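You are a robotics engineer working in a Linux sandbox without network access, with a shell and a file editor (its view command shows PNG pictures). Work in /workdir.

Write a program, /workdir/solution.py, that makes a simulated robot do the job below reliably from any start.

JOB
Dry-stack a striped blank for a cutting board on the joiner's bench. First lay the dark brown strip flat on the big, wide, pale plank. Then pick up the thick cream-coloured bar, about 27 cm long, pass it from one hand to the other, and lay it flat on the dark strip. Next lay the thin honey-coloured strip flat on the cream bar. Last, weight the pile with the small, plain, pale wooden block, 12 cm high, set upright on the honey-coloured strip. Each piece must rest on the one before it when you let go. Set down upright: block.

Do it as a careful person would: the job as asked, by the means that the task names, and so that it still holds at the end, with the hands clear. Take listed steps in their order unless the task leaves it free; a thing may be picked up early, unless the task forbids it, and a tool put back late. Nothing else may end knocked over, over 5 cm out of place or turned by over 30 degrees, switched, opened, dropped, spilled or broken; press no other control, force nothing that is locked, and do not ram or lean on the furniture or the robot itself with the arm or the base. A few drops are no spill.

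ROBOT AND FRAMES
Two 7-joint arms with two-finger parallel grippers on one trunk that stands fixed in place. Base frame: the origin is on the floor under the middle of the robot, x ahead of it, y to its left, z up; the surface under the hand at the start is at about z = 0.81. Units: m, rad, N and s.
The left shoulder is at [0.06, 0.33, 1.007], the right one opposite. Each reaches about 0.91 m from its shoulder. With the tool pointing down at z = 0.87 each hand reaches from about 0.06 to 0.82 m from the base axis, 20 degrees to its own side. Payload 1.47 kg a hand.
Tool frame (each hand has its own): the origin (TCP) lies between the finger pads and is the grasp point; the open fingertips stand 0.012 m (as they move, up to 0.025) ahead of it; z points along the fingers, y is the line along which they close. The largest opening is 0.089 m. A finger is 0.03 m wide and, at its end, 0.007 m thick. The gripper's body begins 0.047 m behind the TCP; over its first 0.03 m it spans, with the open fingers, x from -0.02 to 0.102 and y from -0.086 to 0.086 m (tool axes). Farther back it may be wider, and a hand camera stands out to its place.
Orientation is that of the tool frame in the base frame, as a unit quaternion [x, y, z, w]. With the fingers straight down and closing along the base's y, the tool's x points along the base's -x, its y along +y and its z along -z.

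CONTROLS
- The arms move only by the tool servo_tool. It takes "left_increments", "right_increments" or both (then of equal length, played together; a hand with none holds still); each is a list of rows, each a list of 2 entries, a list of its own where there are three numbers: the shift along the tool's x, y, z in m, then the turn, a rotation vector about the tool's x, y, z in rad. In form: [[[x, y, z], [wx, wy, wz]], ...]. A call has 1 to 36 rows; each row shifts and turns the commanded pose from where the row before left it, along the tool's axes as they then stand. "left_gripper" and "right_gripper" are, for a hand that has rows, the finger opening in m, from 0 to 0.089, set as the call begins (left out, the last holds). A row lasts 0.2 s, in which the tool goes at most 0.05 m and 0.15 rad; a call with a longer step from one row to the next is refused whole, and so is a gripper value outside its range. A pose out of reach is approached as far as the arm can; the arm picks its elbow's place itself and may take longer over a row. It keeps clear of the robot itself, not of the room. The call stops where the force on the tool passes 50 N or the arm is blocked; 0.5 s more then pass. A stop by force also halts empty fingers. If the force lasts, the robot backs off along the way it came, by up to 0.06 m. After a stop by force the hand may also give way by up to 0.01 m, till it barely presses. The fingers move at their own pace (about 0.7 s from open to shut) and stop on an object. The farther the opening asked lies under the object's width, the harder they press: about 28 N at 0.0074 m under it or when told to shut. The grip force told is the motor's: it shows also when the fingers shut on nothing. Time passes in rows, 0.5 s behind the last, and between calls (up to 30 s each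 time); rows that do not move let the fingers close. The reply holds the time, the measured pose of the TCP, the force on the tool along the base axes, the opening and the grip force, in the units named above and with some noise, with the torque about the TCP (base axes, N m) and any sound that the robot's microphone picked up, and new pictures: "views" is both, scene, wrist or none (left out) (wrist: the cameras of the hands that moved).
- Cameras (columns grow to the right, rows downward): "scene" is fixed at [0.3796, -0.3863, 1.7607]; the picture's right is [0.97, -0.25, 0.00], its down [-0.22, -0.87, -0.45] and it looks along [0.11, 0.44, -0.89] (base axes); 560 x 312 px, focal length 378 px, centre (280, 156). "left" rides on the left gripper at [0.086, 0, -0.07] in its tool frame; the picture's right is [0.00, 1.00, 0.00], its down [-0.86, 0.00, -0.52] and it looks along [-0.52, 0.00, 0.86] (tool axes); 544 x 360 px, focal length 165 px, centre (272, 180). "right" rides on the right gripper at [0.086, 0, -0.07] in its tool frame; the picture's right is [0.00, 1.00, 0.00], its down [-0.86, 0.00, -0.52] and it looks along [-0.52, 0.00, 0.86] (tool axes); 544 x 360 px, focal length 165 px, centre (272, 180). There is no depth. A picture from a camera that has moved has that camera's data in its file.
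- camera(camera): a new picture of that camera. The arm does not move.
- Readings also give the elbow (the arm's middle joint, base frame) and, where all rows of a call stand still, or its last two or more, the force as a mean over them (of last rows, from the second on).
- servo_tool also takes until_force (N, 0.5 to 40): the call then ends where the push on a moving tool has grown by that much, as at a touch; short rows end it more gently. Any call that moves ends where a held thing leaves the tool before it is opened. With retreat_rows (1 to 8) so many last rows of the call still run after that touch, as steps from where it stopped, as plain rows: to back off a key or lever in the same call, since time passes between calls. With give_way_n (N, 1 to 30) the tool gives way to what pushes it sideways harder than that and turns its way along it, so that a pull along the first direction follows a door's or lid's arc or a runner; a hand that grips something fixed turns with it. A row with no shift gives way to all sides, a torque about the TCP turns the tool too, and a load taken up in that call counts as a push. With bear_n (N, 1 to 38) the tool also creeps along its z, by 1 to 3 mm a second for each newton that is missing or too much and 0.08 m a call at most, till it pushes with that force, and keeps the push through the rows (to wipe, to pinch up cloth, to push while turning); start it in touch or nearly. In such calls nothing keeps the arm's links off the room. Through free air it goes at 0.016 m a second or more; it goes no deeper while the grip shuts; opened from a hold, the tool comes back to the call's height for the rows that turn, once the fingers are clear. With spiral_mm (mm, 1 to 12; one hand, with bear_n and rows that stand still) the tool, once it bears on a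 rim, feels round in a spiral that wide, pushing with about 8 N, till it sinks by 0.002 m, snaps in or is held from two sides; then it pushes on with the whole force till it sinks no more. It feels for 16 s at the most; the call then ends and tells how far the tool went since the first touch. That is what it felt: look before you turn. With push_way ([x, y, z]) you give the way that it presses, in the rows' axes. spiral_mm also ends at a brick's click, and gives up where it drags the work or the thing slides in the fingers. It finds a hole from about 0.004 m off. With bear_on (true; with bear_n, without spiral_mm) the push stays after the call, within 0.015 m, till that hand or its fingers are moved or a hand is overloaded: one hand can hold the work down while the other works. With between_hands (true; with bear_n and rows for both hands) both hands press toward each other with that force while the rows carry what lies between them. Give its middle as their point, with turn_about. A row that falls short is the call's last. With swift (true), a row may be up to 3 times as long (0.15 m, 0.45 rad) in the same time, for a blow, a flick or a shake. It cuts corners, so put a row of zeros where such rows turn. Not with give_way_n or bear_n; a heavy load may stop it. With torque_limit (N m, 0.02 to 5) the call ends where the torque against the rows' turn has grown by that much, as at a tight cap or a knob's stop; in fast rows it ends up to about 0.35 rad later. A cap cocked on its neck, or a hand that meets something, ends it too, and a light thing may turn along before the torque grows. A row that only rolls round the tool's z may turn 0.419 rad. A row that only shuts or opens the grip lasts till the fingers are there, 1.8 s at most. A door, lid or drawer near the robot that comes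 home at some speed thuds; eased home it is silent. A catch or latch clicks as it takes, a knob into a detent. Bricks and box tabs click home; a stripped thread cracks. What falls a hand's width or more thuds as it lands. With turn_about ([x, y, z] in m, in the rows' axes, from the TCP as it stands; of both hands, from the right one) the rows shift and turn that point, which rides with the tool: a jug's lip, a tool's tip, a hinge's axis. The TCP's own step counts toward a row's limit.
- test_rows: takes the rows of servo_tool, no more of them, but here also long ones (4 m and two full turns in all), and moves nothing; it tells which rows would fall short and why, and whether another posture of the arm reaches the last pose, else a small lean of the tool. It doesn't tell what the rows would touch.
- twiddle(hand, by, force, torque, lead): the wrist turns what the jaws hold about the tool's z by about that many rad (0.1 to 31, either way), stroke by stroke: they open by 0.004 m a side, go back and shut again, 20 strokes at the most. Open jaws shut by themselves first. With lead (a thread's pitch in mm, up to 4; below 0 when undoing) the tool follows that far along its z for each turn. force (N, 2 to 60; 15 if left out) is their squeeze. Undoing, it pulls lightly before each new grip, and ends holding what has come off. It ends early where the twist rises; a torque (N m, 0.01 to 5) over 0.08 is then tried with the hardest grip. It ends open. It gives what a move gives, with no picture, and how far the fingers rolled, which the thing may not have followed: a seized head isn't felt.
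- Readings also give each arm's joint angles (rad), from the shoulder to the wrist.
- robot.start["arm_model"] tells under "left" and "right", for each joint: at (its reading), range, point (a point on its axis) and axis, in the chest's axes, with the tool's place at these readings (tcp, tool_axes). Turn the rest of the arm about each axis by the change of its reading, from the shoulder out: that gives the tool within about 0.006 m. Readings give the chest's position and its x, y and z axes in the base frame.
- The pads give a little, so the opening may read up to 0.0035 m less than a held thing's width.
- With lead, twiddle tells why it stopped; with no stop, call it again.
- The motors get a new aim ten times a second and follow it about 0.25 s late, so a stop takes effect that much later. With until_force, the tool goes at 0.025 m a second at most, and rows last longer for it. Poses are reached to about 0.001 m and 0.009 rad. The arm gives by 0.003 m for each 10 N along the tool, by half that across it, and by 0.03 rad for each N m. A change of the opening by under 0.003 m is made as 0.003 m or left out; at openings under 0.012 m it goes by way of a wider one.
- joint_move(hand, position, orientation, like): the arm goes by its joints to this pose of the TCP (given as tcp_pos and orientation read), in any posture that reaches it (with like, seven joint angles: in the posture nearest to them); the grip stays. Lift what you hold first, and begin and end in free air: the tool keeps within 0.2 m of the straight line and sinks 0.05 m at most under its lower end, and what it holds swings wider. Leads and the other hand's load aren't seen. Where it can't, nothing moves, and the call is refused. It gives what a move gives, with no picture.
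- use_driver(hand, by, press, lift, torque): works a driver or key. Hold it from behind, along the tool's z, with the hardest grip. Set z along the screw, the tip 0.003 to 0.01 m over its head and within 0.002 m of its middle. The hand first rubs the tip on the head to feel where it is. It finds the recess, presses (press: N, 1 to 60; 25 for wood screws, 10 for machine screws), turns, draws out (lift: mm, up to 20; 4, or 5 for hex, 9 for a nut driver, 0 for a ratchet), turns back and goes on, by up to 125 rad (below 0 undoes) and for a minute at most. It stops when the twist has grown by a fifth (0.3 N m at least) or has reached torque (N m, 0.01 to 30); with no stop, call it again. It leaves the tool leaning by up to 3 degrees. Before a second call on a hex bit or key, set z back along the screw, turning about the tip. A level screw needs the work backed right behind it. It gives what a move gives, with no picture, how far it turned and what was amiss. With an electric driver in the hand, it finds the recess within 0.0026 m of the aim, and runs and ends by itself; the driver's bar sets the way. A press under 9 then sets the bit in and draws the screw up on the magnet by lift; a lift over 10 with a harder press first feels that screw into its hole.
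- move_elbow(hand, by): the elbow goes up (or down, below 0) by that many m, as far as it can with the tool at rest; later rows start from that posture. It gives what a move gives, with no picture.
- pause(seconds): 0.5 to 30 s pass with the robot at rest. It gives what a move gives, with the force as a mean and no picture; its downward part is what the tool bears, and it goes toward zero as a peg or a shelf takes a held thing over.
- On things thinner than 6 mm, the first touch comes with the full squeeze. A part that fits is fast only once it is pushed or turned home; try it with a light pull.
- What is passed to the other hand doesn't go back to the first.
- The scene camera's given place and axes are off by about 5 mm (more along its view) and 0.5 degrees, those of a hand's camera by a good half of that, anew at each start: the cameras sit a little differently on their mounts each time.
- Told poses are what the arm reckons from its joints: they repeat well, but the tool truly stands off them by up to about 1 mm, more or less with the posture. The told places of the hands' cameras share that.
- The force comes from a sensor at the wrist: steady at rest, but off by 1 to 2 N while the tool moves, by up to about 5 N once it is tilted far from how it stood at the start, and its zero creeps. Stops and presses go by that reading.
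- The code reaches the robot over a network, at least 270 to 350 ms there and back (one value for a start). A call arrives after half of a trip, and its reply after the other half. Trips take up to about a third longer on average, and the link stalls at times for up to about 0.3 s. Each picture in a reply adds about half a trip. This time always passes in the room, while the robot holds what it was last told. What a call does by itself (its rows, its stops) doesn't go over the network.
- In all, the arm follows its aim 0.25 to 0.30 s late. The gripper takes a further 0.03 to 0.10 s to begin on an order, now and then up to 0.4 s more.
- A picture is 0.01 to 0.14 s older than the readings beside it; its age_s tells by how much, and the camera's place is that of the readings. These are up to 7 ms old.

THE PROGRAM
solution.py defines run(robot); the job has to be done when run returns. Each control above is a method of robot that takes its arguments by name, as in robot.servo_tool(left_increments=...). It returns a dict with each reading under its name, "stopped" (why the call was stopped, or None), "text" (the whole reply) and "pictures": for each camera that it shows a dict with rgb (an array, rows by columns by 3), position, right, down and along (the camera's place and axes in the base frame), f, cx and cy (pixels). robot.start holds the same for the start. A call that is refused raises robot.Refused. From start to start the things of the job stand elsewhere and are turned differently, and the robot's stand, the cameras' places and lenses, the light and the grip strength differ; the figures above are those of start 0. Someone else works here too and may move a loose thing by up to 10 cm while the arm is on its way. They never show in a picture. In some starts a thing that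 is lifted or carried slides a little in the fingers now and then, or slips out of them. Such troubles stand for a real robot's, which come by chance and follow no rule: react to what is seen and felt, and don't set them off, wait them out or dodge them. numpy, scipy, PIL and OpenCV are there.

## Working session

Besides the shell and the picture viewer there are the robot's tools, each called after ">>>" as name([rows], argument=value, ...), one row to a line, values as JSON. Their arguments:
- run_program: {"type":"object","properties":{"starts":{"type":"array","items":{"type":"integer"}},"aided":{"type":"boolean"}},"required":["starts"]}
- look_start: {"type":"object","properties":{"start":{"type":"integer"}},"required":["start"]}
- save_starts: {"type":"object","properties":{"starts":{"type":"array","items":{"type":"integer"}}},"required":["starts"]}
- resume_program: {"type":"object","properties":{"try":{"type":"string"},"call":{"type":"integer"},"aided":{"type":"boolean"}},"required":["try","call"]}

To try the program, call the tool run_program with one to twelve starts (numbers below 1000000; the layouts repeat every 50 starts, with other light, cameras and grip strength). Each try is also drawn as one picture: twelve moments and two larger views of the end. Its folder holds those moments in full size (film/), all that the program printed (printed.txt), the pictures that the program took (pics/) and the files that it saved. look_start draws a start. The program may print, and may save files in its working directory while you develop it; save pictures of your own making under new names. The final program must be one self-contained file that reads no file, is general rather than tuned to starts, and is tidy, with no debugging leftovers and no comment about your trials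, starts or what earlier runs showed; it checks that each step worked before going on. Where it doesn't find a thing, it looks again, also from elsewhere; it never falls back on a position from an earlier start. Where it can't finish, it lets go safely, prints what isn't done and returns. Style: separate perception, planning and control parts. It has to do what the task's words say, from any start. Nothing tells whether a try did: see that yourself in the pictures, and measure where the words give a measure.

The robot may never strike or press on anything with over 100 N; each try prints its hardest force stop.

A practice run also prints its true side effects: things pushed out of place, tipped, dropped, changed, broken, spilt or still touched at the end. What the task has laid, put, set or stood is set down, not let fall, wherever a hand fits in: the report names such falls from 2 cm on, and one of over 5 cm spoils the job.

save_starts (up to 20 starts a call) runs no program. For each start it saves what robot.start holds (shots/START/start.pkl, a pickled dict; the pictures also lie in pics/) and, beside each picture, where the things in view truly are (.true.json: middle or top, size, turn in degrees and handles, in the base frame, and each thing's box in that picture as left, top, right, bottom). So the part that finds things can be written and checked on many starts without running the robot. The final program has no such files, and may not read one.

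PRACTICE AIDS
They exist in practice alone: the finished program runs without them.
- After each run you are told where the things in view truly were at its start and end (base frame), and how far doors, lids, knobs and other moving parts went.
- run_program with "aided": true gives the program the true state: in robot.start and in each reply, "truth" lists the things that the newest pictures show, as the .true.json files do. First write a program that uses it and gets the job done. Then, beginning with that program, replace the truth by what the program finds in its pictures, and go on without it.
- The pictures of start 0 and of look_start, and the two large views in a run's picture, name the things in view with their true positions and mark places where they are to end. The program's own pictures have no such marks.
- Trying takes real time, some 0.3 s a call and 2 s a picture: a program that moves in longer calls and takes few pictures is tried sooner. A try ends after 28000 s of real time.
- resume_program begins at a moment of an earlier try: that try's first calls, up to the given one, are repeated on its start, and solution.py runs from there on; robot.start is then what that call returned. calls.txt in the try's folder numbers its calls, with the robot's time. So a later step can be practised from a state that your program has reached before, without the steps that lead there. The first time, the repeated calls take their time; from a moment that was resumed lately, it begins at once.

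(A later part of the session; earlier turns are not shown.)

```bash
cd /workdir && cat src/25_scene.py
```

```text
def settled(box, others):
    """The box as it would come to rest, at its place and heading, on the bench and on the others."""
    order = [axis for axis in range(3) if axis != box.vertical]
    level = box.level_axes
    spans = [np.linspace(-1, 1, int(box.half[axis] / 0.002)) * (box.half[axis] - 0.003) for axis in order]
    under = np.array(list(product(*spans))) @ level.T[order]
    floor = np.full(len(under), BENCH_Z)
    for other in others:
        if other.top < box.bottom + 0.05:
            at_its_height = (box.centre + under) * (1, 1, 0) + other.centre[2] * UP
            floor = np.where(other.distance(at_its_height) < 0, np.maximum(floor, other.top), floor)
    plane = optimize.linprog(UP, A_ub=-(under + UP), b_ub=-floor, bounds=(None, None)).x
    normal = unit(np.append(-plane[:2], 1.0))
    height = plane[2] + box.half[box.vertical] / normal[2]
    return box.at(pose_of((*box.centre[:2], height), turn(swing_between(UP, normal)) @ level))


def relocate(box, views, others, radius=0.13):
    """Find a box again where it was or, on strong evidence alone, pushed some way over the same surface."""
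    stayed = best_of([refine(box, views, others)], views, others)
    if stayed[1].sure:
        return stayed
    reach = radius + np.hypot(*np.sort(box.half)[1:])
    area = [(middle - reach, middle + reach) for middle in box.centre[:2]]
    moved, evidence = search(box.piece, views, others, area, ATTITUDES[box.vertical], box.bottom, count=3)
    if evidence.sure and evidence.beats(stayed[1]) and gap_between(moved, box) < radius + 0.02:
        return moved.named_like(box), evidence
    return stayed


def nudge(box, views, others):
    """A resting box corrected from close by, and its evidence. Its far end is too aslant to correct it lengthwise."""
    freedom = np.array([[*0.001 * box.long_way, 0, 0, 0], [*0.01 * np.cross(UP, box.long_way), 0, 0, 0],
                        [0, 0, 0, *0.03 * UP]])
    return best_of(fit_edges([box], views, freedom, others), views, others)


def gripped(box, tool, views, others):
    """A held box corrected for sliding and tipping between the pads, and its evidence.

    A strip's ends show too poorly from the hand to tell a slide along it, and it lies as safely with one.
    """
    across, lengthwise = tool[:3, 1], box.axes[:, np.argmax(box.half)]
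    sideways, play = np.cross(across, lengthwise), 0.01 if box.piece is BLOCK else 0.001
    freedom = np.kron(np.eye(2), [across, lengthwise, sideways]) * [[0.002], [play], [0.01], [0.15], [0.02], [0.02]]
    slides = [0.0, *(0.012 * np.kron([[1], [-1]], [lengthwise, sideways]) if box.piece is BLOCK else [])]
    return best_of([fit_edges([box.at(shifted(box.pose, slide))], views, freedom, others)[0] for slide in slides],
                   views, others)


def has_room(box, others):
    """Whether a box reaches neither into the bench nor into another."""
    points = transform(box.pose, box.edge_points(0.01)[0])
    return box.bottom > BENCH_Z - 0.004 and all(other.distance(points).min() > -0.004 for other in others)


def find_fallen(piece, views, others):
    """Search the whole bench for a piece that may have toppled, or may lie on the others or on the clutter."""
    attitudes = ATTITUDES if piece is BLOCK else ATTITUDES[2:]
    highest = max(BENCH_Z + 0.04, *(box.top for box in others if box.piece is not BLOCK))
    resting, propped = [], []
    for attitude, floor in product(attitudes, np.arange(BENCH_Z, highest + 0.01, 0.018)):
        for box in top_face_candidates(piece, attitude, floor, views, BENCH_AREA, others, 2):
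            propped.append(refine(fit_edges([box], views, ANYHOW, others, WIDE_REACHES)[0], views, others, ANYHOW))
            box, = fit_edges([settled(box, others)], views, ON_A_SURFACE, others, WIDE_REACHES)
            resting.append(settled(refine(settled(box, others), views, others), others))
    resting = best_of(resting, views, others)
    propped = best_of([resting[0], *(box for box in propped if has_room(box, others))], views, others)
    return propped if propped[1].beats(resting[1]) else resting


def fallen_from(box, before):
    """The box with its third axis told from its opposite: it still points up, or away from the foot it toppled over."""
    away = (box.centre - before.centre) * (1, 1, 0) if before.vertical == 2 else before.axes[:, 2]
    sense = np.copysign(1.0, box.axes[:, 2] @ (UP if box.vertical == 2 else away))
    return box.at(pose_of(box.centre, box.axes * (1.0, sense, sense)))


def find_again(box, views, others):
    """Find a piece after a setback: near its last place if that is beyond doubt, else wherever it shows best."""
    near = relocate(box, views, others)
    if near[1].score > 0.45:
        return near
    anywhere, evidence = find_fallen(box.piece, views, others)
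    return (fallen_from(anywhere, box), evidence) if evidence.beats(near[1]) else near


def bench_front(views, boxes):
    """The x of the bench's front edge, where the dark floor gives way to the lighter top."""
    x, y = np.meshgrid(np.arange(0.18, 0.42, 0.003), np.arange(-0.45, 0.70, 0.01), indexing="ij")
    points = np.dstack([x, y, np.full(x.shape, BENCH_Z)])
    rise, looks = 0.0, 50
    for view in views:
        brightness, seen = lookup(view.tints, view.project(points)[0])[..., 0], view.shows(points, boxes)
        seen = seen[4:] & seen[:-4]
        rise, looks = rise + (seen * (brightness[4:] - brightness[:-4])).sum(axis=1), looks + seen.sum(axis=1)
    rise = rise / looks
    return x[rise.argmax() + 2, 0] if rise.max() > 0.4 else NEAREST_BENCH_FRONT


def smoothed_costs(costs, small_step=0.15, jump=1.5):
    """Semi-global matching: add to each cost that of the best profile leading to it from four sides."""
    total = np.zeros_like(costs)
    for axis in (0, 1):
        lines = np.moveaxis(costs, axis, 0)
        count = lines.shape[1]
        lines = np.concatenate([lines, lines[::-1]], axis=1)
        for k in range(1, len(lines)):
            before = lines[k - 1] - lines[k - 1].min(axis=-1, keepdims=True)
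            stepped = cv2.erode(before, np.ones((1, 3), np.uint8)) + small_step
            lines[k] += np.minimum(np.minimum(before, stepped), jump)
        total += np.moveaxis(lines[:, :count] + lines[::-1, count:], 0, axis)
    return total


def stereo_heights(view, partners):
    """At half resolution, the height of what each pixel shows, and whether that is sure."""
    def halved(source):
        return cv2.resize(np.dstack([source.colour, source.clear]), None, fx=0.5, fy=0.5, interpolation=cv2.INTER_AREA)

    def plane_to_picture(source, height):
        lens = np.column_stack([np.eye(3, 2) * source.f / 2, np.append(source.middle / 2 - 0.25, 1.0)])
        return lens @ source.pose[:3, :3].T @ np.column_stack([np.eye(3, 2), height * UP - source.eye])

    def detail(image, local_share=1.0):
        return cv2.transform(np.abs(image - local_share * cv2.blur(image, (5, 5))), np.float32([[1, 2, 2, 0]]))

    own, theirs = halved(view), [halved(partner) for partner in partners]
    contrast = cv2.blur(detail(own), (5, 5)) + 0.04
    levels, costs = BENCH_Z + np.arange(-0.008, 0.21, 0.008), []
    for level in levels:
        total = looks = np.zeros_like(contrast)
        for partner, image in zip(partners, theirs):
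            warp = plane_to_picture(view, level) @ np.linalg.inv(plane_to_picture(partner, level))
            warped = cv2.warpPerspective(image, warp, own.shape[1::-1])
            shown = warped[..., 3] * own[..., 3] > 0.99
            total, looks = total + shown * np.minimum(detail(warped - own, 0.8) / contrast, 1.0), looks + shown
        costs.append((cv2.blur(total, (3, 3)) + 0.1) / (cv2.blur(looks, (3, 3)) + 0.2))
    costs = smoothed_costs(np.dstack(costs))
    heights = levels[costs.argmin(axis=2)]
    rival = np.where(np.abs(levels - heights[..., None]) > 0.04, costs, np.inf).min(axis=2)
    downward = unit(view.rays()[::2, ::2])[..., 2] < -0.2
    return heights, (rival - costs.min(axis=2) > 0.6) & (own[..., 3] > 0.99) & downward


class Clutter:
    """All that stands on the bench besides the pieces, as a height map with its distance field."""

    STEP = 0.01
    CORNER = np.array([BENCH_AREA[0][0], BENCH_AREA[1][0], BENCH_Z])
    SHAPE = (*(round((high - low) / 0.01) for low, high in BENCH_AREA), 36)

    def __init__(self, heights):
        self.heights = np.broadcast_to(heights, self.SHAPE[:2])
        solid = self.cells()[..., 2] < self.heights[..., None]
        solid[0, 0, 0] = True
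        depth = ndimage.distance_transform_edt(solid)
        self.field = self.STEP * np.where(solid, 0.5 - depth, ndimage.distance_transform_edt(~solid) - 0.5)

    @classmethod
    def cells(cls):
        return cls.CORNER + cls.STEP * (np.moveaxis(np.indices(cls.SHAPE), 0, -1) + 0.5)

    @classmethod
    def seen_in(cls, views, boxes):
        """A cell is filled where the views that put a surface there outvote those that see through it."""
        cells = cls.cells()[:, :, 3:18]
        filled, empty = np.zeros((2, *cells.shape[:3]))
        for view in views:
            partners = [other for other in views if other is not view and other.camera is view.camera
                        and other.pose[:3, 2] @ view.pose[:3, 2] > 0.9]
            if not partners:
                continue
            heights, sure = stereo_heights(view, partners)
            sure &= ~view.covered_by(boxes)[::2, ::2]
            height, voting = np.moveaxis(lookup(np.float32(np.dstack([heights, sure])), view.project(cells)[0] / 2), -1, 0)
            above = np.where(voting > 0.99, cells[..., 2] - height, -1.0)
            empty += above > 0.012
            filled += (above < 0.005) & (above > -0.025)
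        lumps, count = ndimage.label((filled >= 2) & (filled >= 0.7 * empty))
        standing = np.bincount(lumps[:, :, :7].ravel(), minlength=count + 1) >= 12
        return cls((standing[lumps] * (lumps > 0) * (cells[..., 2] + cls.STEP / 2)).max(axis=2))

    def distance(self, points):
        index = np.clip((points - self.CORNER) / self.STEP, 0, np.subtract(self.SHAPE, 1)).astype(int)
        return self.field[index[..., 0], index[..., 1], index[..., 2]]
```

```bash
cd /workdir && cat src/30_planning.py
```

```text
# ======================================================================================
# Planning. Many ways to make a move are rehearsed on a model of the arm; the cheapest is taken.
# A cost near 1 means "close to something"; beyond HOPELESS a move is not made.
# ======================================================================================

HOPELESS = 25.0
FREE_TRAVEL = 0.7           # about what a journey costs with nothing in its way
LIFT = 0.026
CAMERA_GAZE = unit(np.array([-0.52, 0.0, 0.86]))
SLACKS = (0.008, 0.013, 0.021, 0.034)       # by how much the fingers may be wider open than a piece is wide
HOVER = 0.018               # a piece waits this far over its place for a last look
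AWKWARD = 10.0              # a piece that costs more to take is first brought into the open
OPEN_SETBACK = 0.18         # the open part of the bench lies about this far behind its front edge
DRAG_OPENING, DRAG_HOVER = 0.02, 0.04

SCOUTING = [(0.47, 0.07)]                                               # first routes draw back to an x, and rise
SEARCHING = list(product((np.inf, 0.52, 0.44), (0.0, 0.03, 0.07, 0.13)))
WAYPOINT_SPREAD = np.array([0.04, 0.04, 0.02, 0.15, 0.08, 0.08, 0.08])  # position, share of the turn made, extra tilt


class Room:
    """What one arm has to keep clear of."""

    def __init__(self, front, clutter, boxes, robot_spheres):
        self.clutter, self.boxes, self.robot_spheres = clutter, list(boxes), np.float32(robot_spheres)
        self.front, self.rack, self.wall = front, front + RACK_SETBACK, front + BENCH_DEPTH

    def without(self, piece):
        room = copy(self)
        room.boxes = [box for box in self.boxes if box.piece is not piece]
        return room

    def robot_distance(self, points):
        centres, radii = self.robot_spheres[:, :3], self.robot_spheres[:, 3]
        powers = (centres ** 2).sum(axis=1) - (radii + 0.04) ** 2 - np.float32(2 * points.reshape(-1, 3)) @ centres.T
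        nearest = powers.argmin(axis=1).reshape(points.shape[:-1])
        return np.linalg.norm(points - centres[nearest], axis=-1) - radii[nearest]

    def crowding(self, spheres, margin):
        """Cost of each set of spheres. A sphere wants room by its size, and `margin` at the least.

        Spheres without size are a load, whose middle wants to stay well over the bench.
        """
        points, radii = spheres[..., :3], spheres[..., 3]
        x, z = points[..., 0], points[..., 2]
        solid = z - BENCH_Z
        for box in self.boxes:
            low = z - radii < box.top + 0.03
            solid[low] = np.minimum(solid[low], box.distance(points[low]))
        rack = np.hypot(np.maximum(self.rack - x, 0.0), np.maximum(RACK_Z - z, 0.0))
        clutter = np.minimum(self.clutter.distance(points), self.wall - x)
        *tight, near = ((1 - (distance - radii) / wanted).max(axis=-1, initial=0.0) for distance, wanted in (
            (solid, np.clip(0.6 * radii, margin, 0.03)), (rack, 0.015), (self.robot_distance(points), 0.02),
            (clutter, 0.03)))
        brink = ((self.front + 0.11 - x) * (radii == 0)).sum(axis=-1) / np.maximum((radii == 0).sum(axis=-1), 1)
        return (sum(2 * share ** 2 + 30 * np.maximum(share - 1, 0.0) for share in tight) + 1.5 * near ** 4
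                + 15 * np.clip(brink, 0.0, 0.15))


def straight_paths(starts, goals, steps=4):
    shares = np.linspace(0.0, 1.0, steps + 1)
    turns = turn_vector(transposed(starts[:, :3, :3]) @ goals[:, :3, :3])
    return pose_of(starts[:, None, :3, 3] + shares[:, None] * (goals - starts)[:, None, :3, 3],
                   starts[:, None, :3, :3] @ turn(shares[:, None] * turns[:, None]))


def plain_routes(starts, goals, limit, rise):
    """Six waypoints each: rise, draw back, cross over while turning, reach out, come down."""
    routes = np.zeros((len(goals), 6, 7))
    routes[:, :3, :3], routes[:, 3:, :3], routes[:, 3:, 3] = starts[:, None, :3, 3], goals[:, None, :3, 3], 1.0
    routes[:, 1:5, 2] = np.maximum(routes[:, 1:5, 2], routes[..., 2].min(axis=1, keepdims=True) + rise)
    routes[:, 2:4, 0] = np.minimum(routes[:, 2:4, 0], limit)
    return routes


def varied(routes, count, rng):
    """Variants of each route, with a run of its inner waypoints moved at random."""
    shape = (len(routes), count, 1)
    first, last = np.sort(rng.integers(1, 5, (2, *shape)), axis=0)
    moved = (np.arange(6) >= first) & (np.arange(6) <= last)
    moves = rng.normal(size=(*shape, 7)) * (rng.random((*shape, 7)) < 0.4) * 3.0 ** rng.uniform(-1, 1, (*shape, 1))
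    return routes[:, None] + moved[..., None] * moves * WAYPOINT_SPREAD


def route_paths(starts, goals, axes, long_way, routes, spacing):
    """Evenly spaced poses along routes. The tool turns about one of its own axes while that axis swings over."""
    starts, goals = starts[:, :3, :3], goals[:, :3, :3]
    swing = swing_between((starts @ axes[..., None])[..., 0], (goals @ axes[..., None])[..., 0])
    twist = np.sum(turn_vector(transposed(starts) @ turn(-swing) @ goals) * axes, axis=-1)
    twist = (twist - long_way * 2 * np.pi * np.sign(twist))[:, None] * axes
    legs = np.diff(routes, axis=1)
    turning = np.linalg.norm(np.hstack([swing, twist]), axis=1, keepdims=True) * np.abs(legs[..., 3])
    efforts = np.linalg.norm(legs[..., :3], axis=2) + 0.12 * (turning + np.linalg.norm(legs[..., 4:], axis=2)) + 1e-9
    marks = np.cumsum(efforts, axis=1)
    reached = np.linspace(0.0, marks[:, -1], int(np.median(marks[:, -1]) / spacing) + 4, axis=1)
    points = routes[:, :1] + np.clip(1 + (reached[..., None] - marks[:, None]) / efforts[:, None], 0.0, 1.0) @ legs
    share = points[..., 3:4]
    return pose_of(points[..., :3], turn(points[..., 4:]) @ turn(share * swing[:, None]) @ starts[:, None]
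                   @ turn(share * twist[:, None]))


class Rehearsal:
    """Many imagined copies of one arm, each making its own moves and summing their cost."""

    def __init__(self, arm, joints, poses, costs):
        self.arm, self.joints, self.poses, self.costs = arm, np.array(joints), np.array(poses), np.array(costs, float)

    def take(self, index):
        return Rehearsal(self.arm, self.joints[index], self.poses[index], self.costs[index])

    def along(self, paths, room, bulk, margin, bounds=HOPELESS):
        """Follow the paths; `bulk` has for each copy the spheres of hand and load in the tool frame.

        A copy gives up when its cost passes its bound, and pays for the steps that it leaves out.
        """
        worst = np.zeros(len(paths))
        for step in range(1, paths.shape[1]):
            live = self.costs + worst < bounds
            self.costs[~live] += 1.0
            if not live.any():
                continue
            poses = paths[live, step]
            joints, miss = self.arm.follow(self.joints[live], poses)
            crowding = 0.0 if room is None else room.crowding(
                np.hstack([placed_spheres(poses, bulk[live]), self.arm.spheres(joints)]), margin)
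            way = (np.linalg.norm(poses[:, :3, 3] - paths[live, step - 1, :3, 3], axis=1)
                   + 0.06 * np.abs(joints - self.joints[live]).sum(axis=1))
            self.costs[live] += way * (0.5 + 3 * crowding)
            worst[live] = np.maximum(worst[live], 0.5 * crowding + self.arm.strain(joints, miss))
            self.joints[live] = joints
        self.costs, self.poses = self.costs + worst, paths[:, -1]

    def straight(self, goals, room, bulk, margin=0.003):
        self.along(straight_paths(self.poses, goals), room, bulk, margin)

    def travel(self, goals, room, bulk, patience, axes=UP, ways=(0, 1)):
        """Go to the goals, turning the short or the long way round, and give the paths.

        The routes are bettered till `patience` rounds in a row bring little. With no patience the way is
        only scouted: it tests the arm's joints, but not the room.
        """
        before, rng = self.take(slice(None)), np.random.default_rng(0)
        active, axes = np.arange(len(goals)), np.broadcast_to(axes, (len(goals), 3))
        routes = np.stack([plain_routes(self.poses, goals, *kind) for kind in (SEARCHING if patience else SCOUTING)], 1)
        ways = np.broadcast_to(ways, (len(goals), np.shape(ways)[-1]))
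        routes, ways = np.repeat(routes, ways.shape[1], axis=1), np.tile(ways, routes.shape[1])
        self.costs, self.poses = np.full(len(goals), np.inf), goals
        paths, best_routes, best_ways = [None] * len(goals), routes[:, 0].copy(), ways[:, 0].copy()
        record, idle_rounds = np.inf, 0
        while True:
            index = np.repeat(active, routes.shape[1])
            trials, routes, ways = before.take(index), routes.reshape(-1, 6, 7), ways.ravel()
            tried = route_paths(trials.poses, goals[index], axes[index], ways, routes, 0.025 if patience else 0.06)
            trials.along(tried, room if patience else None, bulk[index], 0.02, np.minimum(self.costs[index], HOPELESS))
            winners = trials.costs.reshape(len(active), -1).argmin(axis=1) + np.searchsorted(index, active)
            for k, best in zip(active, winners):
                if trials.costs[best] <= self.costs[k]:
                    self.costs[k], self.joints[k] = trials.costs[best], trials.joints[best]
                    paths[k], best_routes[k], best_ways[k] = tried[best], routes[best], ways[best]
            active = np.flatnonzero(before.costs + FREE_TRAVEL < min(self.costs.min(), HOPELESS))
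            idle_rounds += 1
            if self.costs.min() < 0.9 * record:
                record, idle_rounds = self.costs.min(), 0
            if not len(active) or idle_rounds >= patience:
                return paths
            variants = 96 // len(active) + 1
            routes, ways = varied(best_routes[active], variants, rng), np.repeat(best_ways[active], variants)


@dataclass(frozen=True, eq=False)
class Grasp:
    """A way to take a piece."""
    pose: np.ndarray            # of the tool, in the piece's frame
    width: float
    opening: float              # of the fingers as they come
    stand_off: float            # the hand comes and goes by a point this far back along its fingers
    cost: float


@dataclass(frozen=True, eq=False)
class Spot:
    """Where a piece is to end, and a pose beside and over that from which its support shows."""
    target: np.ndarray
    beside: np.ndarray
    cost: float


def grasp_options(box):
    """Grasps across each narrow level side, anywhere along the piece, at any lean, with the camera either way."""
    up = np.eye(3)[box.vertical] * np.sign(box.axes[2, box.vertical])
    tall = box.half[box.vertical] > 0.04
    for closing in (0, 1):
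        width = 2 * box.half[closing]
        if closing == box.vertical or width > WIDE_OPEN - 0.015:
            continue
        across = np.eye(3)[closing]
        along = np.cross(across, up)
        length, height = np.abs(along) @ box.half, box.half[box.vertical]
        offsets = [offset for offset in (0.0, 0.02, 0.035, 0.05, 0.065, 0.085, 0.1) if offset < length - 0.018]
        leans = np.radians([0, 15, 30, 42, 54, 66, 78] if tall else [0, 12, 24, 34, 44, 52])
        for offset, lean, facing, stand_off, slack in product(
                {*offsets, *-np.array(offsets)}, {*leans, *-leans}, (1, -1), (0.12, 0.06), SLACKS):
            fingers = np.sin(lean) * along - np.cos(lean) * up
            lowest = 0.0025 - height + fingertip_depth(width) * np.cos(lean) + 0.015 * abs(np.sin(lean))
            position = offset * along + max(lowest, height - 0.033) * up
            if tall:
                position -= fingers * max(0.0, np.abs(fingers) @ box.half + fingers @ position - 0.032)
            rotation = np.column_stack([np.cross(facing * across, fingers), facing * across, fingers])
            opening = min(width + slack, WIDE_OPEN)
            gaze = np.arccos(-up @ rotation @ CAMERA_GAZE)
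            cost = (offset / 0.06) ** 2 + 0.35 * lean ** 2 + 0.006 / (opening - width) + 2 * max(gaze - 0.85, 0.0) ** 2
            yield Grasp(pose_of(position, rotation), width, opening, stand_off, cost + 0.05 / stand_off - 0.4)


def spots_on(support, box, shift=0.0):
    """The ways to set a piece on the middle of a support, or `shift` along it. Only the block may stand across."""
    axes = support.level_axes
    centre = (support.centre + shift * axes[:, 0]) * (1, 1, 0) + (support.top + box.half[2]) * UP
    spots = []
    for quarters, side in product(range(0, 4, 1 if box.piece is BLOCK else 2), (1, -1)):
        target = pose_of(centre, yaw_turn(quarters * np.pi / 2) @ axes)
        spots.append(Spot(target, shifted(target, side * 0.08 * axes[:, 1] + 0.03 * UP), 0.6 * (quarters % 2)))
    return spots


def spots_in_the_open(box, room):
    """Ways to lay a toppled piece on the clearest part of the bench's front, with its top towards the robot."""
    places = np.array([(room.front + OPEN_SETBACK, y, BENCH_Z + box.half[box.vertical])
                       for y in np.arange(-0.3, 0.3, 0.02)])
    clearance = np.min([thing.distance(places) for thing in (room.clutter, *room.boxes)], axis=0)
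    place = places[np.argmax(np.minimum(clearance, 0.13) - 0.1 * np.abs(places[:, 1]))]
    turns = np.radians([120, 160, 200, 240]) - np.arctan2(box.axes[1, 2], box.axes[0, 2])
    return [Spot(target, shifted(target, 0.03 * UP), 0.0) for target in pose_of(place, yaw_turn(turns) @ box.level_axes)]


def intrusion(grasp, spot, hand):
    """Cost of a hand that offers a piece at this spot reaching into the other hand's half of it."""
    spheres = placed_spheres(grasp.pose, hand_spheres(grasp.opening))
    towards_other = -SIDE[hand] * np.sign(spot.target[1, 0])
    return 300 * max(0.0, (towards_other * spheres[:, 0] + spheres[:, 3]).max() + 0.012)


def rehearse_put(rehearsal, room, piece, grasps, spots, offer, patience):
    """Carry the pieces beside their spots and, unless they are to be offered, set them down. Gives the paths."""
    poses = np.array([grasp.pose for grasp in grasps])
    rim = np.pad(Box(piece, np.eye(4)).edge_points(0.035)[0], ((0, 0), (0, 1)))
    loaded = np.hstack([[hand_spheres(grasp.width) for grasp in grasps], placed_spheres(inverse(poses), rim)])
    empty = np.array([hand_spheres(grasp.opening) for grasp in grasps])
    paths = rehearsal.travel(np.array([spot.beside for spot in spots]) @ poses, room, loaded, patience, poses[:, 2, :3])
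    if not offer:
        targets = np.array([spot.target for spot in spots]) @ poses
        rehearsal.straight(shifted(targets, HOVER * UP), room, loaded, margin=0.008)
        rehearsal.straight(targets, room, empty)
    rehearsal.straight(backed(rehearsal.poses, [[grasp.stand_off] for grasp in grasps]), room, empty)
    return paths


@dataclass(frozen=True, eq=False)
class Plan:
    """A rehearsed move: its cost, its first path, and the grasp that it was rehearsed with."""
    cost: float
    path: np.ndarray = None
    grasp: Grasp = None


def plan_travel(start, room, goals):
    """The way of an empty hand to one of the goals; the earlier ones are preferred."""
    rehearsal = start.take([0] * len(goals))
    rehearsal.costs += np.arange(len(goals))
    paths = rehearsal.travel(np.array(goals), room, np.array([hand_spheres(WIDE_OPEN)] * len(goals)), patience=8)
    return Plan(rehearsal.costs.min(), paths[rehearsal.costs.argmin()])


def plan_put(start, hand, room, piece, grasp, spots, offer=False):
    def rehearse(chosen, patience):
        rehearsal = start.take([0] * len(chosen))
        rehearsal.costs += [spots[k].cost + offer * intrusion(grasp, spots[k], hand) for k in chosen]
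        paths = rehearse_put(rehearsal, room, piece, [grasp] * len(chosen), [spots[k] for k in chosen], offer, patience)
        return rehearsal.costs, paths

    costs, paths = rehearse(np.argsort(rehearse(range(len(spots)), 0)[0])[:4], 12)
    return Plan(costs.min(), paths[costs.argmin()], grasp)


def plan_pick(start, hand, room, later_room, box, spots, tried, offer=False, lift=LIFT, to_beat=HOPELESS):
    """The best grasp for taking a piece to one of the spots, and the path to where the hand looks at it.

    Grasps are sifted thrice: by the hand's room alone, by scouting with the arm, and by a full rehearsal.
    Those like the tool poses in `tried` count as worse.
    """
    def at_a_glance(poses, room):
        wrists = np.linalg.norm(backed(poses, 0.247)[:, :3, 3] - start.arm.shoulder, axis=1)
        return room.crowding(placed_spheres(poses, bulk), 0.003) + 100 * ((wrists > 0.715) | (wrists < 0.15))

    def rehearse(chosen, patience):
        which, where, long_way = np.unravel_index(chosen, guesses.shape)
        rehearsal = start.take([0] * len(chosen))
        rehearsal.costs += costs[which, where]
        paths = rehearsal.travel(stand_offs[which], room, bulk[which], patience, ways=long_way[:, None])
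        rehearsal.straight(holds[which], room, bulk[which])
        rehearsal.straight(shifted(rehearsal.poses, lift * UP), later_room, bulk[which])
        rehearse_put(rehearsal, later_room, box.piece, [grasps[k] for k in which], [spots[k] for k in where],
                     offer, patience)
        return [Plan(*parts) for parts in zip(rehearsal.costs, paths, [grasps[k] for k in which])]

    grasps = list(grasp_options(box))
    poses = np.array([grasp.pose for grasp in grasps])
    bulk = np.array([hand_spheres(grasp.opening) for grasp in grasps])
    holds = box.pose @ poses
    stand_offs = backed(holds, [[grasp.stand_off] for grasp in grasps])
    costs = np.array([[grasp.cost + spot.cost + (offer and intrusion(grasp, spot, hand)) for spot in spots]
                      for grasp in grasps])
    for pose in tried:
        costs += 2 * np.exp(-np.linalg.norm((holds - pose) * (4, 4, 4, 30), axis=(1, 2)))[:, None]
    guesses = costs + (at_a_glance(holds, room) + at_a_glance(stand_offs, room))[:, None] + np.column_stack(
        [at_a_glance((spot.beside if offer else spot.target) @ poses, later_room) for spot in spots])
    by_opening = guesses.reshape(-1, len(SLACKS), len(spots))
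    by_opening[by_opening > by_opening.min(axis=1, keepdims=True)] = np.inf
    guesses = np.dstack([guesses, guesses])                 # turning the short way round, and the long way

    scouted = np.full(guesses.size, np.inf)
    for batch in np.array_split(np.argsort(guesses, axis=None, kind="stable"), guesses.size // 200 + 1):
        if guesses.flat[batch[0]] > min(to_beat, scouted.min() + 1.0):
            break
        scouted[batch] = [plan.cost for plan in rehearse(batch, 0)]
    best = Plan(to_beat)
    for batch in np.argsort(scouted)[:24].reshape(-1, 4):
        if scouted[batch[0]] > best.cost - 0.6:
            break
        best = min([best, *rehearse(batch, 8)], key=lambda plan: plan.cost)
    return best


def roomier_shift(box, room):
    """The slide, clear all the way and rather towards the robot, after which a flat piece is easiest to take."""
    grasps = sorted(grasp_options(box), key=lambda grasp: grasp.cost)[:60]
    hands = placed_spheres(box.pose @ [grasp.pose for grasp in grasps],
                           np.array([hand_spheres(grasp.opening) for grasp in grasps]))
    rim = transform(box.pose, box.edge_points(0.01)[0])
    rim = rim[rim[:, 2] > box.centre[2]]

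    def cost(shift):
        swept = rim + np.linspace(0.3, 1.0, 5)[:, None, None] * shift
        clearance = min(thing.distance(swept).min() for thing in (room.clutter, *room.boxes))
        return (room.crowding(hands + (*shift, 0.0), 0.003).min() + 400 * max(0.012 - clearance, 0.0)
                + 8 * np.linalg.norm((box.centre + shift)[:2] - (room.front + OPEN_SETBACK, -0.1)))

    headings = yaw_turn(np.radians(np.arange(0, 360, 15)))[:, :, 0]
    return min((heading * length for heading, length in product(headings, (0.03, 0.06, 0.1))), key=cost)


def plan_drag(start, room, box, shift):
    """The path to where the fingertips hover over a flat piece, to press on its middle and draw it by `shift`."""
    def rehearse(presses, patience):
        rehearsal, bulk = start.take([0] * len(presses)), np.array([hand_spheres(DRAG_OPENING)] * len(presses))
        paths = rehearsal.travel(shifted(presses, DRAG_HOVER * UP), room, bulk, patience)
        for step in (0.0, shift, shift + DRAG_HOVER * UP):
            rehearsal.straight(shifted(presses, step), room.without(box.piece), bulk)
        return rehearsal.costs, paths

    axes = np.array([tool_rotation(*angles) for angles in product(range(-90, 91, 30), (15, 35, 55), (0, 180))])
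    lowest_corner = fingertip_depth(DRAG_OPENING) * axes[..., 2] - 0.015 * np.sign(axes[:, 2, :1]) * axes[..., 0]
    presses = pose_of(box.centre + box.half[box.vertical] * UP - lowest_corner, axes)
    costs, paths = rehearse(presses[np.argsort(rehearse(presses, 0)[0])[:6]], 8)
    return Plan(costs.min(), paths[costs.argmin()])
```

```bash
cd /workdir && cat src/40_control.py src/50_job.py
```

```text
# ======================================================================================
# Control. Paths become rows for the servo; touches, grips and pictures are single calls.
# ======================================================================================

FREE_PACE, CARRY_PACE, CLOSE_PACE = 0.035, 0.025, 0.012     # metres a row; a row may turn four times that in radians
TOUCH_FORCE, RUB_FORCE = 5.0, 10.0
STILL = [[0.0, 0.0, 0.0], [0.0, 0.0, 0.0]]


def eased(path, pace):
    """Cut a path into calls, each a stack of poses, one for a row, that starts and ends slowly."""
    shifts = np.diff(path[:, :3, 3], axis=0)
    turns = turn_vector(transposed(path[:-1, :3, :3]) @ path[1:, :3, :3])
    efforts = np.maximum(np.linalg.norm(shifts, axis=1), np.linalg.norm(turns, axis=1) / 4) / pace + 1e-9
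    marks = np.append(0.0, np.cumsum(efforts))
    calls = int(np.ceil(marks[-1] / 34))
    rows = int(np.ceil(marks[-1] / calls)) + 2
    speeds = np.minimum(3, np.minimum(np.arange(1, rows + 1), np.arange(rows, 0, -1)))
    for call in range(calls):
        reached = (call + np.cumsum(speeds) / speeds.sum()) * marks[-1] / calls
        k = np.minimum(np.searchsorted(marks, reached) - 1, len(efforts) - 1)
        shares = ((reached - marks[k]) / efforts[k])[:, None]
        yield pose_of(path[k, :3, 3] + shares * shifts[k], path[k, :3, :3] @ turn(shares * turns[k]))


class Body:
    """The robot: its latest readings, and the moves that the job is made of."""

    def __init__(self, robot):
        self.robot, self.readings = robot, robot.start
        self.arms = {hand: Arm(hand, robot.start) for hand in HANDS}

    def pose(self, hand):
        return pose_of(self.readings[f"{hand}_tcp_pos"],
                       Rotation.from_quat(self.readings[f"{hand}_orientation"]).as_matrix())

    def joints(self, hand):
        return np.array(self.readings[f"{hand}_joint angles"])

    def opening(self, hand):
        return float(np.clip(self.readings[f"{hand}_opening"], 0.0, WIDE_OPEN))

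    def upward_force(self, hand):
        return self.readings[f"{hand}_contact_force"][2]

    def spheres(self, hand):
        return np.concatenate([self.arms[hand].spheres(self.joints(hand)),
                               placed_spheres(self.pose(hand), hand_spheres(self.opening(hand)))])

    def picture(self, hand):
        return self.robot.camera(camera=hand)["pictures"][hand]

    def follow(self, hand, path, pace, **options):
        """Move along a path; any stop or shortfall is trouble."""
        for poses in eased(path, pace):
            stopped = self._servo(hand, poses, **options)
            if stopped:
                raise Trouble(f"the {hand} hand was stopped: {stopped}")
            if np.linalg.norm(self.pose(hand)[:3, 3] - poses[-1, :3, 3]) > 0.006:
                raise Trouble(f"the {hand} hand fell short of its goal")

    def go(self, hand, goal, pace, **options):
        self.follow(hand, np.array([self.pose(hand), goal]), pace, **options)

    def unwind(self, hand, goal):
        """Go by the joints to a pose in free air, in a posture like that of the start, if the robot can."""
        with suppress(self.robot.Refused):
            self.readings = self.robot.joint_move(
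                hand=hand, position=goal[:3, 3].tolist(), like=list(self.robot.start[f"{hand}_joint angles"]),
                orientation=Rotation.from_matrix(goal[:3, :3]).as_quat().tolist())

    def feel_towards(self, hand, goal, pace):
        """Move straight towards a goal till something is touched. Tells whether something was."""
        return any(self._servo(hand, poses, until_force=TOUCH_FORCE)
                   for poses in eased(np.array([self.pose(hand), goal]), pace))

    def rub(self, hand, shift, lift):
        """From a touch, move level by `shift` while bearing down, then rise by `lift`."""
        pose = self.pose(hand)
        bearing = {"bear_n": RUB_FORCE, "push_way": (-pose[2, :3]).tolist()}
        self._servo(hand, np.array([pose] * 3), **bearing)
        for step, options in ((shift, bearing), (lift * UP, {})):
            with suppress(Trouble):     # under load the hand lags behind its aim
                self.go(hand, shifted(self.pose(hand), step), CLOSE_PACE / 2, **options)

    def set_fingers(self, hand, opening):
        self._call(**{f"{hand}_increments": [STILL], f"{hand}_gripper": float(np.clip(opening, 0.0, WIDE_OPEN))})

    def holds(self, hand, width):
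        return -0.005 < self.opening(hand) - width < 0.003

    def _servo(self, hand, poses, **options):
        before = np.concatenate([self.pose(hand)[None], poses[:-1]])
        steps = inverse(before) @ poses
        rows = np.stack([steps[:, :3, 3], turn_vector(steps[:, :3, :3])], axis=1)
        return self._call(**{f"{hand}_increments": rows.tolist()}, **options)

    def _call(self, **arguments):
        try:
            self.readings = self.robot.servo_tool(**arguments)
        except self.robot.Refused as refusal:
            raise Trouble(f"a move was refused: {refusal}") from refusal
        return self.readings["stopped"]


# ======================================================================================
# The job. Each step starts and ends with both hands parked and is checked in fresh pictures.
# ======================================================================================

MAX_SETBACKS = 15
MAX_FUMBLES = 3             # after so many grasps tried, a piece is brought elsewhere first
SQUEEZE = 0.015             # the fingers are asked to shut this far under a piece's width
LAST_LOOK = 0.055           # the hand looks once more from this far before its grasp
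LOST_WEIGHT = 0.8           # the hand bears so many newtons less when something else takes up its piece
TALLEST_CLUTTER = 0.14      # assumed everywhere until the bench has been surveyed

# Poses of the left hand as position, then heading, lean and spin; the right hand's are their mirror images.
SURVEY = [((0.40, 0.27, 1.10), (0, 0, 15)), ((0.47, 0.26, 1.09), (0, 0, 15)), ((0.45, 0.19, 1.07), (0, 0, 15)),
          ((0.50, 0.20, 1.04), (-15, 45, 180)), ((0.55, 0.19, 1.01), (-15, 45, 180)),
          ((0.54, 0.12, 1.01), (-15, 45, 180))]
SURVEY_SHIFTS = np.array([(0.0, 0.0, 0.0), (-0.03, 0.10, 0.0), (-0.03, -0.10, 0.0)])    # on to the next after a miss
LOOKOUTS = [((-0.03, 0.27, 0.24), (0, 0, 0)), ((0.05, 0.22, 0.22), (0, 0, 0))]          # from the pile's foot
PARK = {"left": ((0.36, 0.56, 1.10), (0, 0, 60)), "right": ((0.36, 0.38, 1.10), (0, 0, 50))}


def station(hand, position, angles):
    side = SIDE[hand]
    return pose_of(np.multiply(position, (1, side, 1)), tool_rotation(*np.multiply(angles, (side, 1, side))))


def flush_with(box, support):
    return abs(box.bottom - support.top) < 0.004


def rests_on(box, support):
    """Whether a piece stands as it should, well within the top of its support."""
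    off = np.abs((box.centre - support.centre) @ support.axes)[:2]
    overhang = np.abs((box.corners - support.centre) @ support.axes[:, 1]).max() - support.half[1]
    leeway = (0.2, 0.05) if support.piece is PLANK else (0.05, 0.012)
    return box.tilt < 0.05 and flush_with(box, support) and (off < leeway).all() and overhang < 0.03


class Job:
    def __init__(self, robot):
        self.body = Body(robot)
        self.cameras = {hand: Camera() for hand in HANDS}
        self.front = NEAREST_BENCH_FRONT
        self.clutter = Clutter(BENCH_Z + TALLEST_CLUTTER)
        self.boxes = {}                 # where each piece that is not in a hand is believed to be
        self.held = {}                  # for a hand that holds a piece, that piece and the grasp
        self.laid = [PLANK]
        self.tried = []                 # tool poses of the grasps tried for the piece whose turn it is
        self.misses = 0                 # how often a survey has failed to show a piece
        self.receiver = None            # the hand to which the bar has been passed

    # ---- looking

    def look(self, *hands):
        return [View(self.cameras[hand], self.body.picture(hand), self.body.pose(hand), self.body.opening(hand),
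                     self.body.spheres(OTHER[hand])) for hand in hands]

    def in_hand(self, hand):
        piece, grasp = self.held[hand]
        return Box(piece, self.body.pose(hand) @ inverse(grasp.pose))

    def others(self, piece):
        boxes = [*self.boxes.values(), *(self.in_hand(hand) for hand in self.held)]
        return [box for box in boxes if box.piece is not piece]

    def tour(self, hand, stations, shift):
        """Take a picture from each station that the empty hand gets to with ease, and park."""
        views = []
        for position, angles in stations:
            plan = plan_travel(self.rehearsal(hand), self.room(hand), [station(hand, position + shift, angles)])
            if plan.cost < 8.0:
                self.body.follow(hand, plan.path, FREE_PACE, **{f"{hand}_gripper": WIDE_OPEN})
                views += self.look(hand)
        self.park(hand)
        return views

    def take_stock(self):
        """Survey the bench, and learn anew where everything is and how much of the pile stands."""
        def require(piece, evidence):
            if not evidence.convincing:
                self.misses += 1
                raise Trouble(f"the {piece.name} was not found")

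        shift = SURVEY_SHIFTS[self.misses % len(SURVEY_SHIFTS)]
        views = [view for hand in HANDS for view in self.tour(hand, SURVEY, shift)]
        if not self.boxes:
            found = find_pieces(views, list(self.cameras.values()))
            for box in found:
                require(box.piece, weigh(box, views, [other for other in found if other is not box]))
            self.front, self.clutter = bench_front(views, found), Clutter.seen_in(views, found)
            self.boxes = {box.piece: box for box in found}
            return
        self.follow_plank(views)
        for piece, below in zip(PILE[::-1], PILE[-2::-1]):
            require(piece, self.sight(piece, views, find_again))
            if piece in self.laid and not rests_on(self.boxes[piece], self.boxes[below]):
                self.laid.pop()
            if below in self.laid and flush_with(self.boxes[piece], self.boxes[below]):
                break                   # the rest is hidden under this piece

    def sight(self, piece, views, find=relocate):
        """Update a resting piece if the pictures show it, and give their evidence."""
        box, evidence = find(self.boxes[piece], views, self.others(piece))
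        if evidence.convincing:
            self.boxes[piece] = box
        return evidence

    def follow_plank(self, views):
        """Update the plank; if it has been pushed, the pile has gone with it."""
        before = self.boxes[PLANK]
        if self.sight(PLANK, views).convincing and gap_between(before, self.boxes[PLANK]) > 0.015:
            push = self.boxes[PLANK].pose @ inverse(before.pose)
            self.boxes.update({piece: Box(piece, push @ self.boxes[piece].pose) for piece in self.laid[1:]})

    def check_pile(self, hand, views, place):
        """Make sure of the top of the pile; where the carrying hand's view is poor, the other hand comes to look."""
        top, helper = self.laid[-1], OTHER[hand]
        box, evidence = nudge(self.boxes[top], views, self.others(top))
        if evidence.sure:
            self.boxes[top] = box
            return
        views = views + self.tour(helper, LOOKOUTS, np.array([place[0], SIDE[helper] * place[1], BENCH_Z]))
        self.follow_plank(views)
        evidence = self.sight(top, views)
        if evidence.seen > 0.3 and not evidence.convincing:
            raise Trouble("the pile is not as it was")

    def check_grip(self, hand, views):
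        """Make sure that the hand still has its piece, and learn how that lies in the fingers."""
        piece, grasp = self.held[hand]
        if not self.body.holds(hand, grasp.width):
            raise Trouble(f"the {piece.name} left the {hand} hand")
        tool = self.body.pose(hand)
        box, evidence = gripped(self.in_hand(hand), tool, views, self.others(piece))
        if evidence.convincing:
            self.held[hand] = piece, replace(grasp, pose=inverse(box.pose) @ tool)

    # ---- planning

    def rehearsal(self, hand):
        return Rehearsal(self.body.arms[hand], [self.body.joints(hand)], [self.body.pose(hand)], [0.0])

    def room(self, hand, other_arm=True):
        columns = [sphere for arm in self.body.arms.values() for sphere in arm.column]
        boxes = [*self.boxes.values(), *(self.in_hand(holder) for holder in self.held if holder != hand)]
        return Room(self.front, self.clutter, boxes, [*columns, *(self.body.spheres(OTHER[hand]) if other_arm else [])])

    def spots(self, box):
        support = self.boxes[self.laid[-1]]
        shift = 0.0
        if support.piece is PLANK:
            shift = -np.sign(support.axes[1, 0]) * np.clip(support.centre[1] - 0.18, 0.0, 0.12)
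        return spots_on(support, box, shift)

    def choose_grasp(self, box, hands, spots, offer, to_beat):
        """The hand that takes a resting piece best, and its plan; no hand if none does it for less than `to_beat`."""
        chosen, best = None, Plan(to_beat)
        for hand in sorted(hands, key=lambda name: -SIDE[name] * box.centre[1]):
            room = self.room(hand)
            plan = plan_pick(self.rehearsal(hand), hand, room, room.without(box.piece), box, spots, self.tried, offer,
                             to_beat=best.cost)
            if plan.grasp:
                chosen, best = hand, plan
        return chosen, best

    # ---- moving

    def park(self, hand):
        """Draw the hand out to its side, turned as is easiest, and there bring the arm into its home posture."""
        home, axes = station(hand, *PARK[hand]), self.body.pose(hand)[:3, :3]
        hanging = turn(swing_between(axes[:, 2], -UP)) @ axes
        goals = [home, pose_of(home[:3, 3], hanging), pose_of(home[:3, 3], axes)]
        plan = plan_travel(self.rehearsal(hand), self.room(hand), goals)
        if plan.cost >= HOPELESS:
            raise Trouble(f"the {hand} hand has no clear way out")
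        self.body.follow(hand, plan.path, FREE_PACE, **{f"{hand}_gripper": WIDE_OPEN})
        self.body.unwind(hand, home)

    def close_in(self, hand, grasp, box, track):
        """Come down the fingers' way onto a grasp, with a last look on the way, and shut the fingers."""
        stand_off = self.body.pose(hand)
        self.body.set_fingers(hand, grasp.opening)
        try:
            self.body.go(hand, backed(box.pose @ grasp.pose, LAST_LOOK), CLOSE_PACE)
            box = track(self.look(hand))
            self.body.go(hand, backed(box.pose @ grasp.pose, LAST_LOOK - 0.005), CLOSE_PACE)
            if self.body.feel_towards(hand, box.pose @ grasp.pose, 0.004):
                raise Trouble(f"the {hand} hand touched something on its way to the {box.piece.name}")
            self.body.set_fingers(hand, grasp.width - SQUEEZE)
            if not self.body.holds(hand, grasp.width):
                self.body.set_fingers(hand, grasp.opening)
                raise Trouble(f"the {hand} hand missed the {box.piece.name}")
        except Trouble:
            self.body.go(hand, stand_off, CLOSE_PACE)
            raise
        self.held[hand] = box.piece, replace(grasp, pose=inverse(box.pose) @ self.body.pose(hand))

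    def release(self, hand):
        _, grasp = self.held.pop(hand)
        self.body.set_fingers(hand, grasp.opening)
        with suppress(Trouble):         # the way on is planned from wherever the hand gets to
            self.body.go(hand, backed(self.body.pose(hand), grasp.stand_off), CLOSE_PACE)

    def approach(self, hand, plan, piece, **options):
        """Follow a plan's path to a resting piece, and make sure that it still lies there."""
        self.body.follow(hand, plan.path, FREE_PACE, **options)
        box, evidence = relocate(self.boxes[piece], self.look(hand), self.others(piece))
        if not evidence.convincing or gap_between(box, self.boxes[piece]) > 0.015:
            raise Trouble(f"the {piece.name} is not where it was")
        self.boxes[piece] = box

    def take(self, hand, plan, piece):
        """Carry out a planned grasp on a resting piece, and lift it."""
        def track(views):
            box, evidence = nudge(self.boxes[piece], views, self.others(piece))
            if not evidence.convincing:
                raise Trouble(f"the {piece.name} is no longer under the hand")
            return box

        self.tried.append(self.boxes[piece].pose @ plan.grasp.pose)
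        self.approach(hand, plan, piece)
        self.close_in(hand, plan.grasp, self.boxes[piece], track)
        del self.boxes[piece]
        self.body.go(hand, shifted(self.body.pose(hand), LIFT * UP), CLOSE_PACE / 2)
        self.check_grip(hand, self.look(hand))

    def carry(self, hand, spots, offer=False):
        """Bring the held piece beside one of the spots."""
        plan = plan_put(self.rehearsal(hand), hand, self.room(hand), *self.held[hand], spots, offer)
        if plan.cost >= HOPELESS:
            raise Trouble(f"there is no clear way to carry the {self.held[hand][0].name}")
        self.body.follow(hand, plan.path, CARRY_PACE)

    def turn_round(self, box):
        """Lay a toppled piece in the open, turned so that a hand can stand it up. Tells whether that was done."""
        if box.vertical == 2:
            return False
        spots = spots_in_the_open(box, self.room(HANDS[0]).without(box.piece))
        hand, plan = self.choose_grasp(box, HANDS, spots, False, AWKWARD)
        if hand is None:
            return False
        self.take(hand, plan, box.piece)
        self.carry(hand, spots)
        self.let_go()
        return True

    def draw_out(self, box):
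        """Press the fingertips on a low piece and draw it into the open. Tells whether that was done."""
        if box.top > BENCH_Z + 0.08 or box.bottom > self.boxes[PLANK].top + 0.004:
            return False
        shift = roomier_shift(box, self.room(HANDS[0], other_arm=False).without(box.piece))
        hand, plan = min(((hand, plan_drag(self.rehearsal(hand), self.room(hand), box, shift)) for hand in HANDS),
                         key=lambda pair: pair[1].cost)
        if plan.cost > AWKWARD:
            return False
        self.approach(hand, plan, box.piece, **{f"{hand}_gripper": DRAG_OPENING})
        if not self.body.feel_towards(hand, shifted(self.body.pose(hand), -(DRAG_HOVER + 0.008) * UP), 0.002):
            raise Trouble(f"the fingertips missed the {box.piece.name}")
        self.body.rub(hand, shift, DRAG_HOVER)
        self.boxes[box.piece] = box.at(shifted(box.pose, shift))
        self.park(hand)
        return True

    def pick(self, piece, hands, offer=False):
        """Take a piece with the hand that does it best, and give that hand. An awkward piece is moved first."""
        def choose(to_beat):
            return self.choose_grasp(self.boxes[piece], hands, self.spots(self.boxes[piece]), offer, to_beat)

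        hand, plan = choose(AWKWARD)
        if hand is None or len(self.tried) >= MAX_FUMBLES:
            if self.turn_round(self.boxes[piece]) or self.draw_out(self.boxes[piece]):
                self.tried.clear()
                self.take_stock()
            hand, plan = choose(HOPELESS)
        if hand is None:
            raise Trouble(f"there is no clear way to take the {piece.name}")
        self.take(hand, plan, piece)
        return hand

    def pass_over(self, giver):
        """Let the other hand take the piece in the air, then take the first hand away."""
        taker, (piece, _) = OTHER[giver], self.held[giver]

        def track(views):
            self.check_grip(giver, views + self.look(giver))
            return self.in_hand(giver)

        box = track(self.look(taker))
        for _ in range(3):
            planned = box
            plan = plan_pick(self.rehearsal(taker), taker, self.room(taker), self.room(taker, False).without(piece),
                             planned, self.spots(planned), self.tried, lift=0.0)
            if not plan.grasp:
                raise Trouble(f"the {taker} hand has no clear way to the {piece.name}")
            self.tried.append(planned.pose @ plan.grasp.pose)
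            self.body.follow(taker, plan.path, FREE_PACE)
            box = track(self.look(taker))
            if gap_between(box, planned) < 0.015:
                self.close_in(taker, plan.grasp, box, track)
                self.receiver = taker
                self.release(giver)
                self.park(giver)
                return taker
        raise Trouble(f"the {piece.name} does not keep still")

    def put(self, hand):
        """Set the held piece down on the pile, by sight and then by touch."""
        piece, _ = self.held[hand]

        def place():
            now = self.in_hand(hand)
            return max(self.spots(now), key=lambda spot: np.trace(spot.target[:3, :3].T @ now.axes)).target

        def aim(height):
            return shifted(place() @ self.held[hand][1].pose, height * UP)

        self.carry(hand, self.spots(self.in_hand(hand)))
        expected = place()[:3, 3]
        views = self.look(*HANDS)
        self.check_grip(hand, views)
        self.check_pile(hand, views, expected)
        if np.linalg.norm(place()[:3, 3] - expected) > 0.02:
            self.carry(hand, self.spots(self.in_hand(hand)))
        unsupported = self.body.upward_force(hand)
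        self.body.go(hand, aim(HOVER), CLOSE_PACE)
        if self.body.upward_force(hand) > unsupported + LOST_WEIGHT:
            raise Trouble(f"the {piece.name} has sunk in the fingers")
        self.check_grip(hand, self.look(hand))
        self.body.go(hand, aim(HOVER), CLOSE_PACE / 2)
        if not self.body.feel_towards(hand, aim(-0.012), 0.0012):
            raise Trouble(f"the {piece.name} met no support")
        self.boxes[piece] = settled(self.in_hand(hand), self.others(piece))
        self.release(hand)

    def lay(self, piece):
        if piece is BAR and self.receiver is None:
            giver = self.pick(piece, HANDS, offer=True)
            self.carry(giver, self.spots(self.in_hand(giver)), offer=True)
            hand = self.pass_over(giver)
        else:
            hand = self.pick(piece, [self.receiver] if piece is BAR else HANDS)
        self.put(hand)
        self.laid.append(piece)
        views = self.look(hand)
        self.park(hand)
        views += self.look(*HANDS)
        self.follow_plank(views)
        if not (self.sight(piece, views).sure and rests_on(self.boxes[piece], self.boxes[self.laid[-2]])):
            raise Trouble(f"the {piece.name} is not seen to rest as it should")
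        self.tried.clear()

    def let_go(self):
        """Whatever went wrong: set down what is still held, and park."""
        for hand, (piece, grasp) in list(self.held.items()):
            still_held = self.body.holds(hand, grasp.width)
            if still_held:
                depth = self.in_hand(hand).bottom - BENCH_Z + 0.005
                self.body.feel_towards(hand, shifted(self.body.pose(hand), -depth * UP), 0.003)
            self.boxes[piece] = settled(self.in_hand(hand), self.others(piece))
            if still_held:
                self.release(hand)
            self.held.pop(hand, None)
        for hand in HANDS:
            self.park(hand)

    def run(self):
        for _ in range(MAX_SETBACKS):
            try:
                self.take_stock()
                while len(self.laid) < len(PILE):
                    self.lay(PILE[len(self.laid)])
                    print(f"The {self.laid[-1].name} is laid.")
                return
            except Trouble as trouble:
                print(f"Setback: {trouble}.")
            try:
                self.let_go()
            except Trouble as trouble:
                print(f"Setback while letting go: {trouble}.")
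        print("Not done:", ", ".join(piece.name for piece in PILE[len(self.laid):]) or "the last check")


def run(robot):
    Job(robot).run()
```

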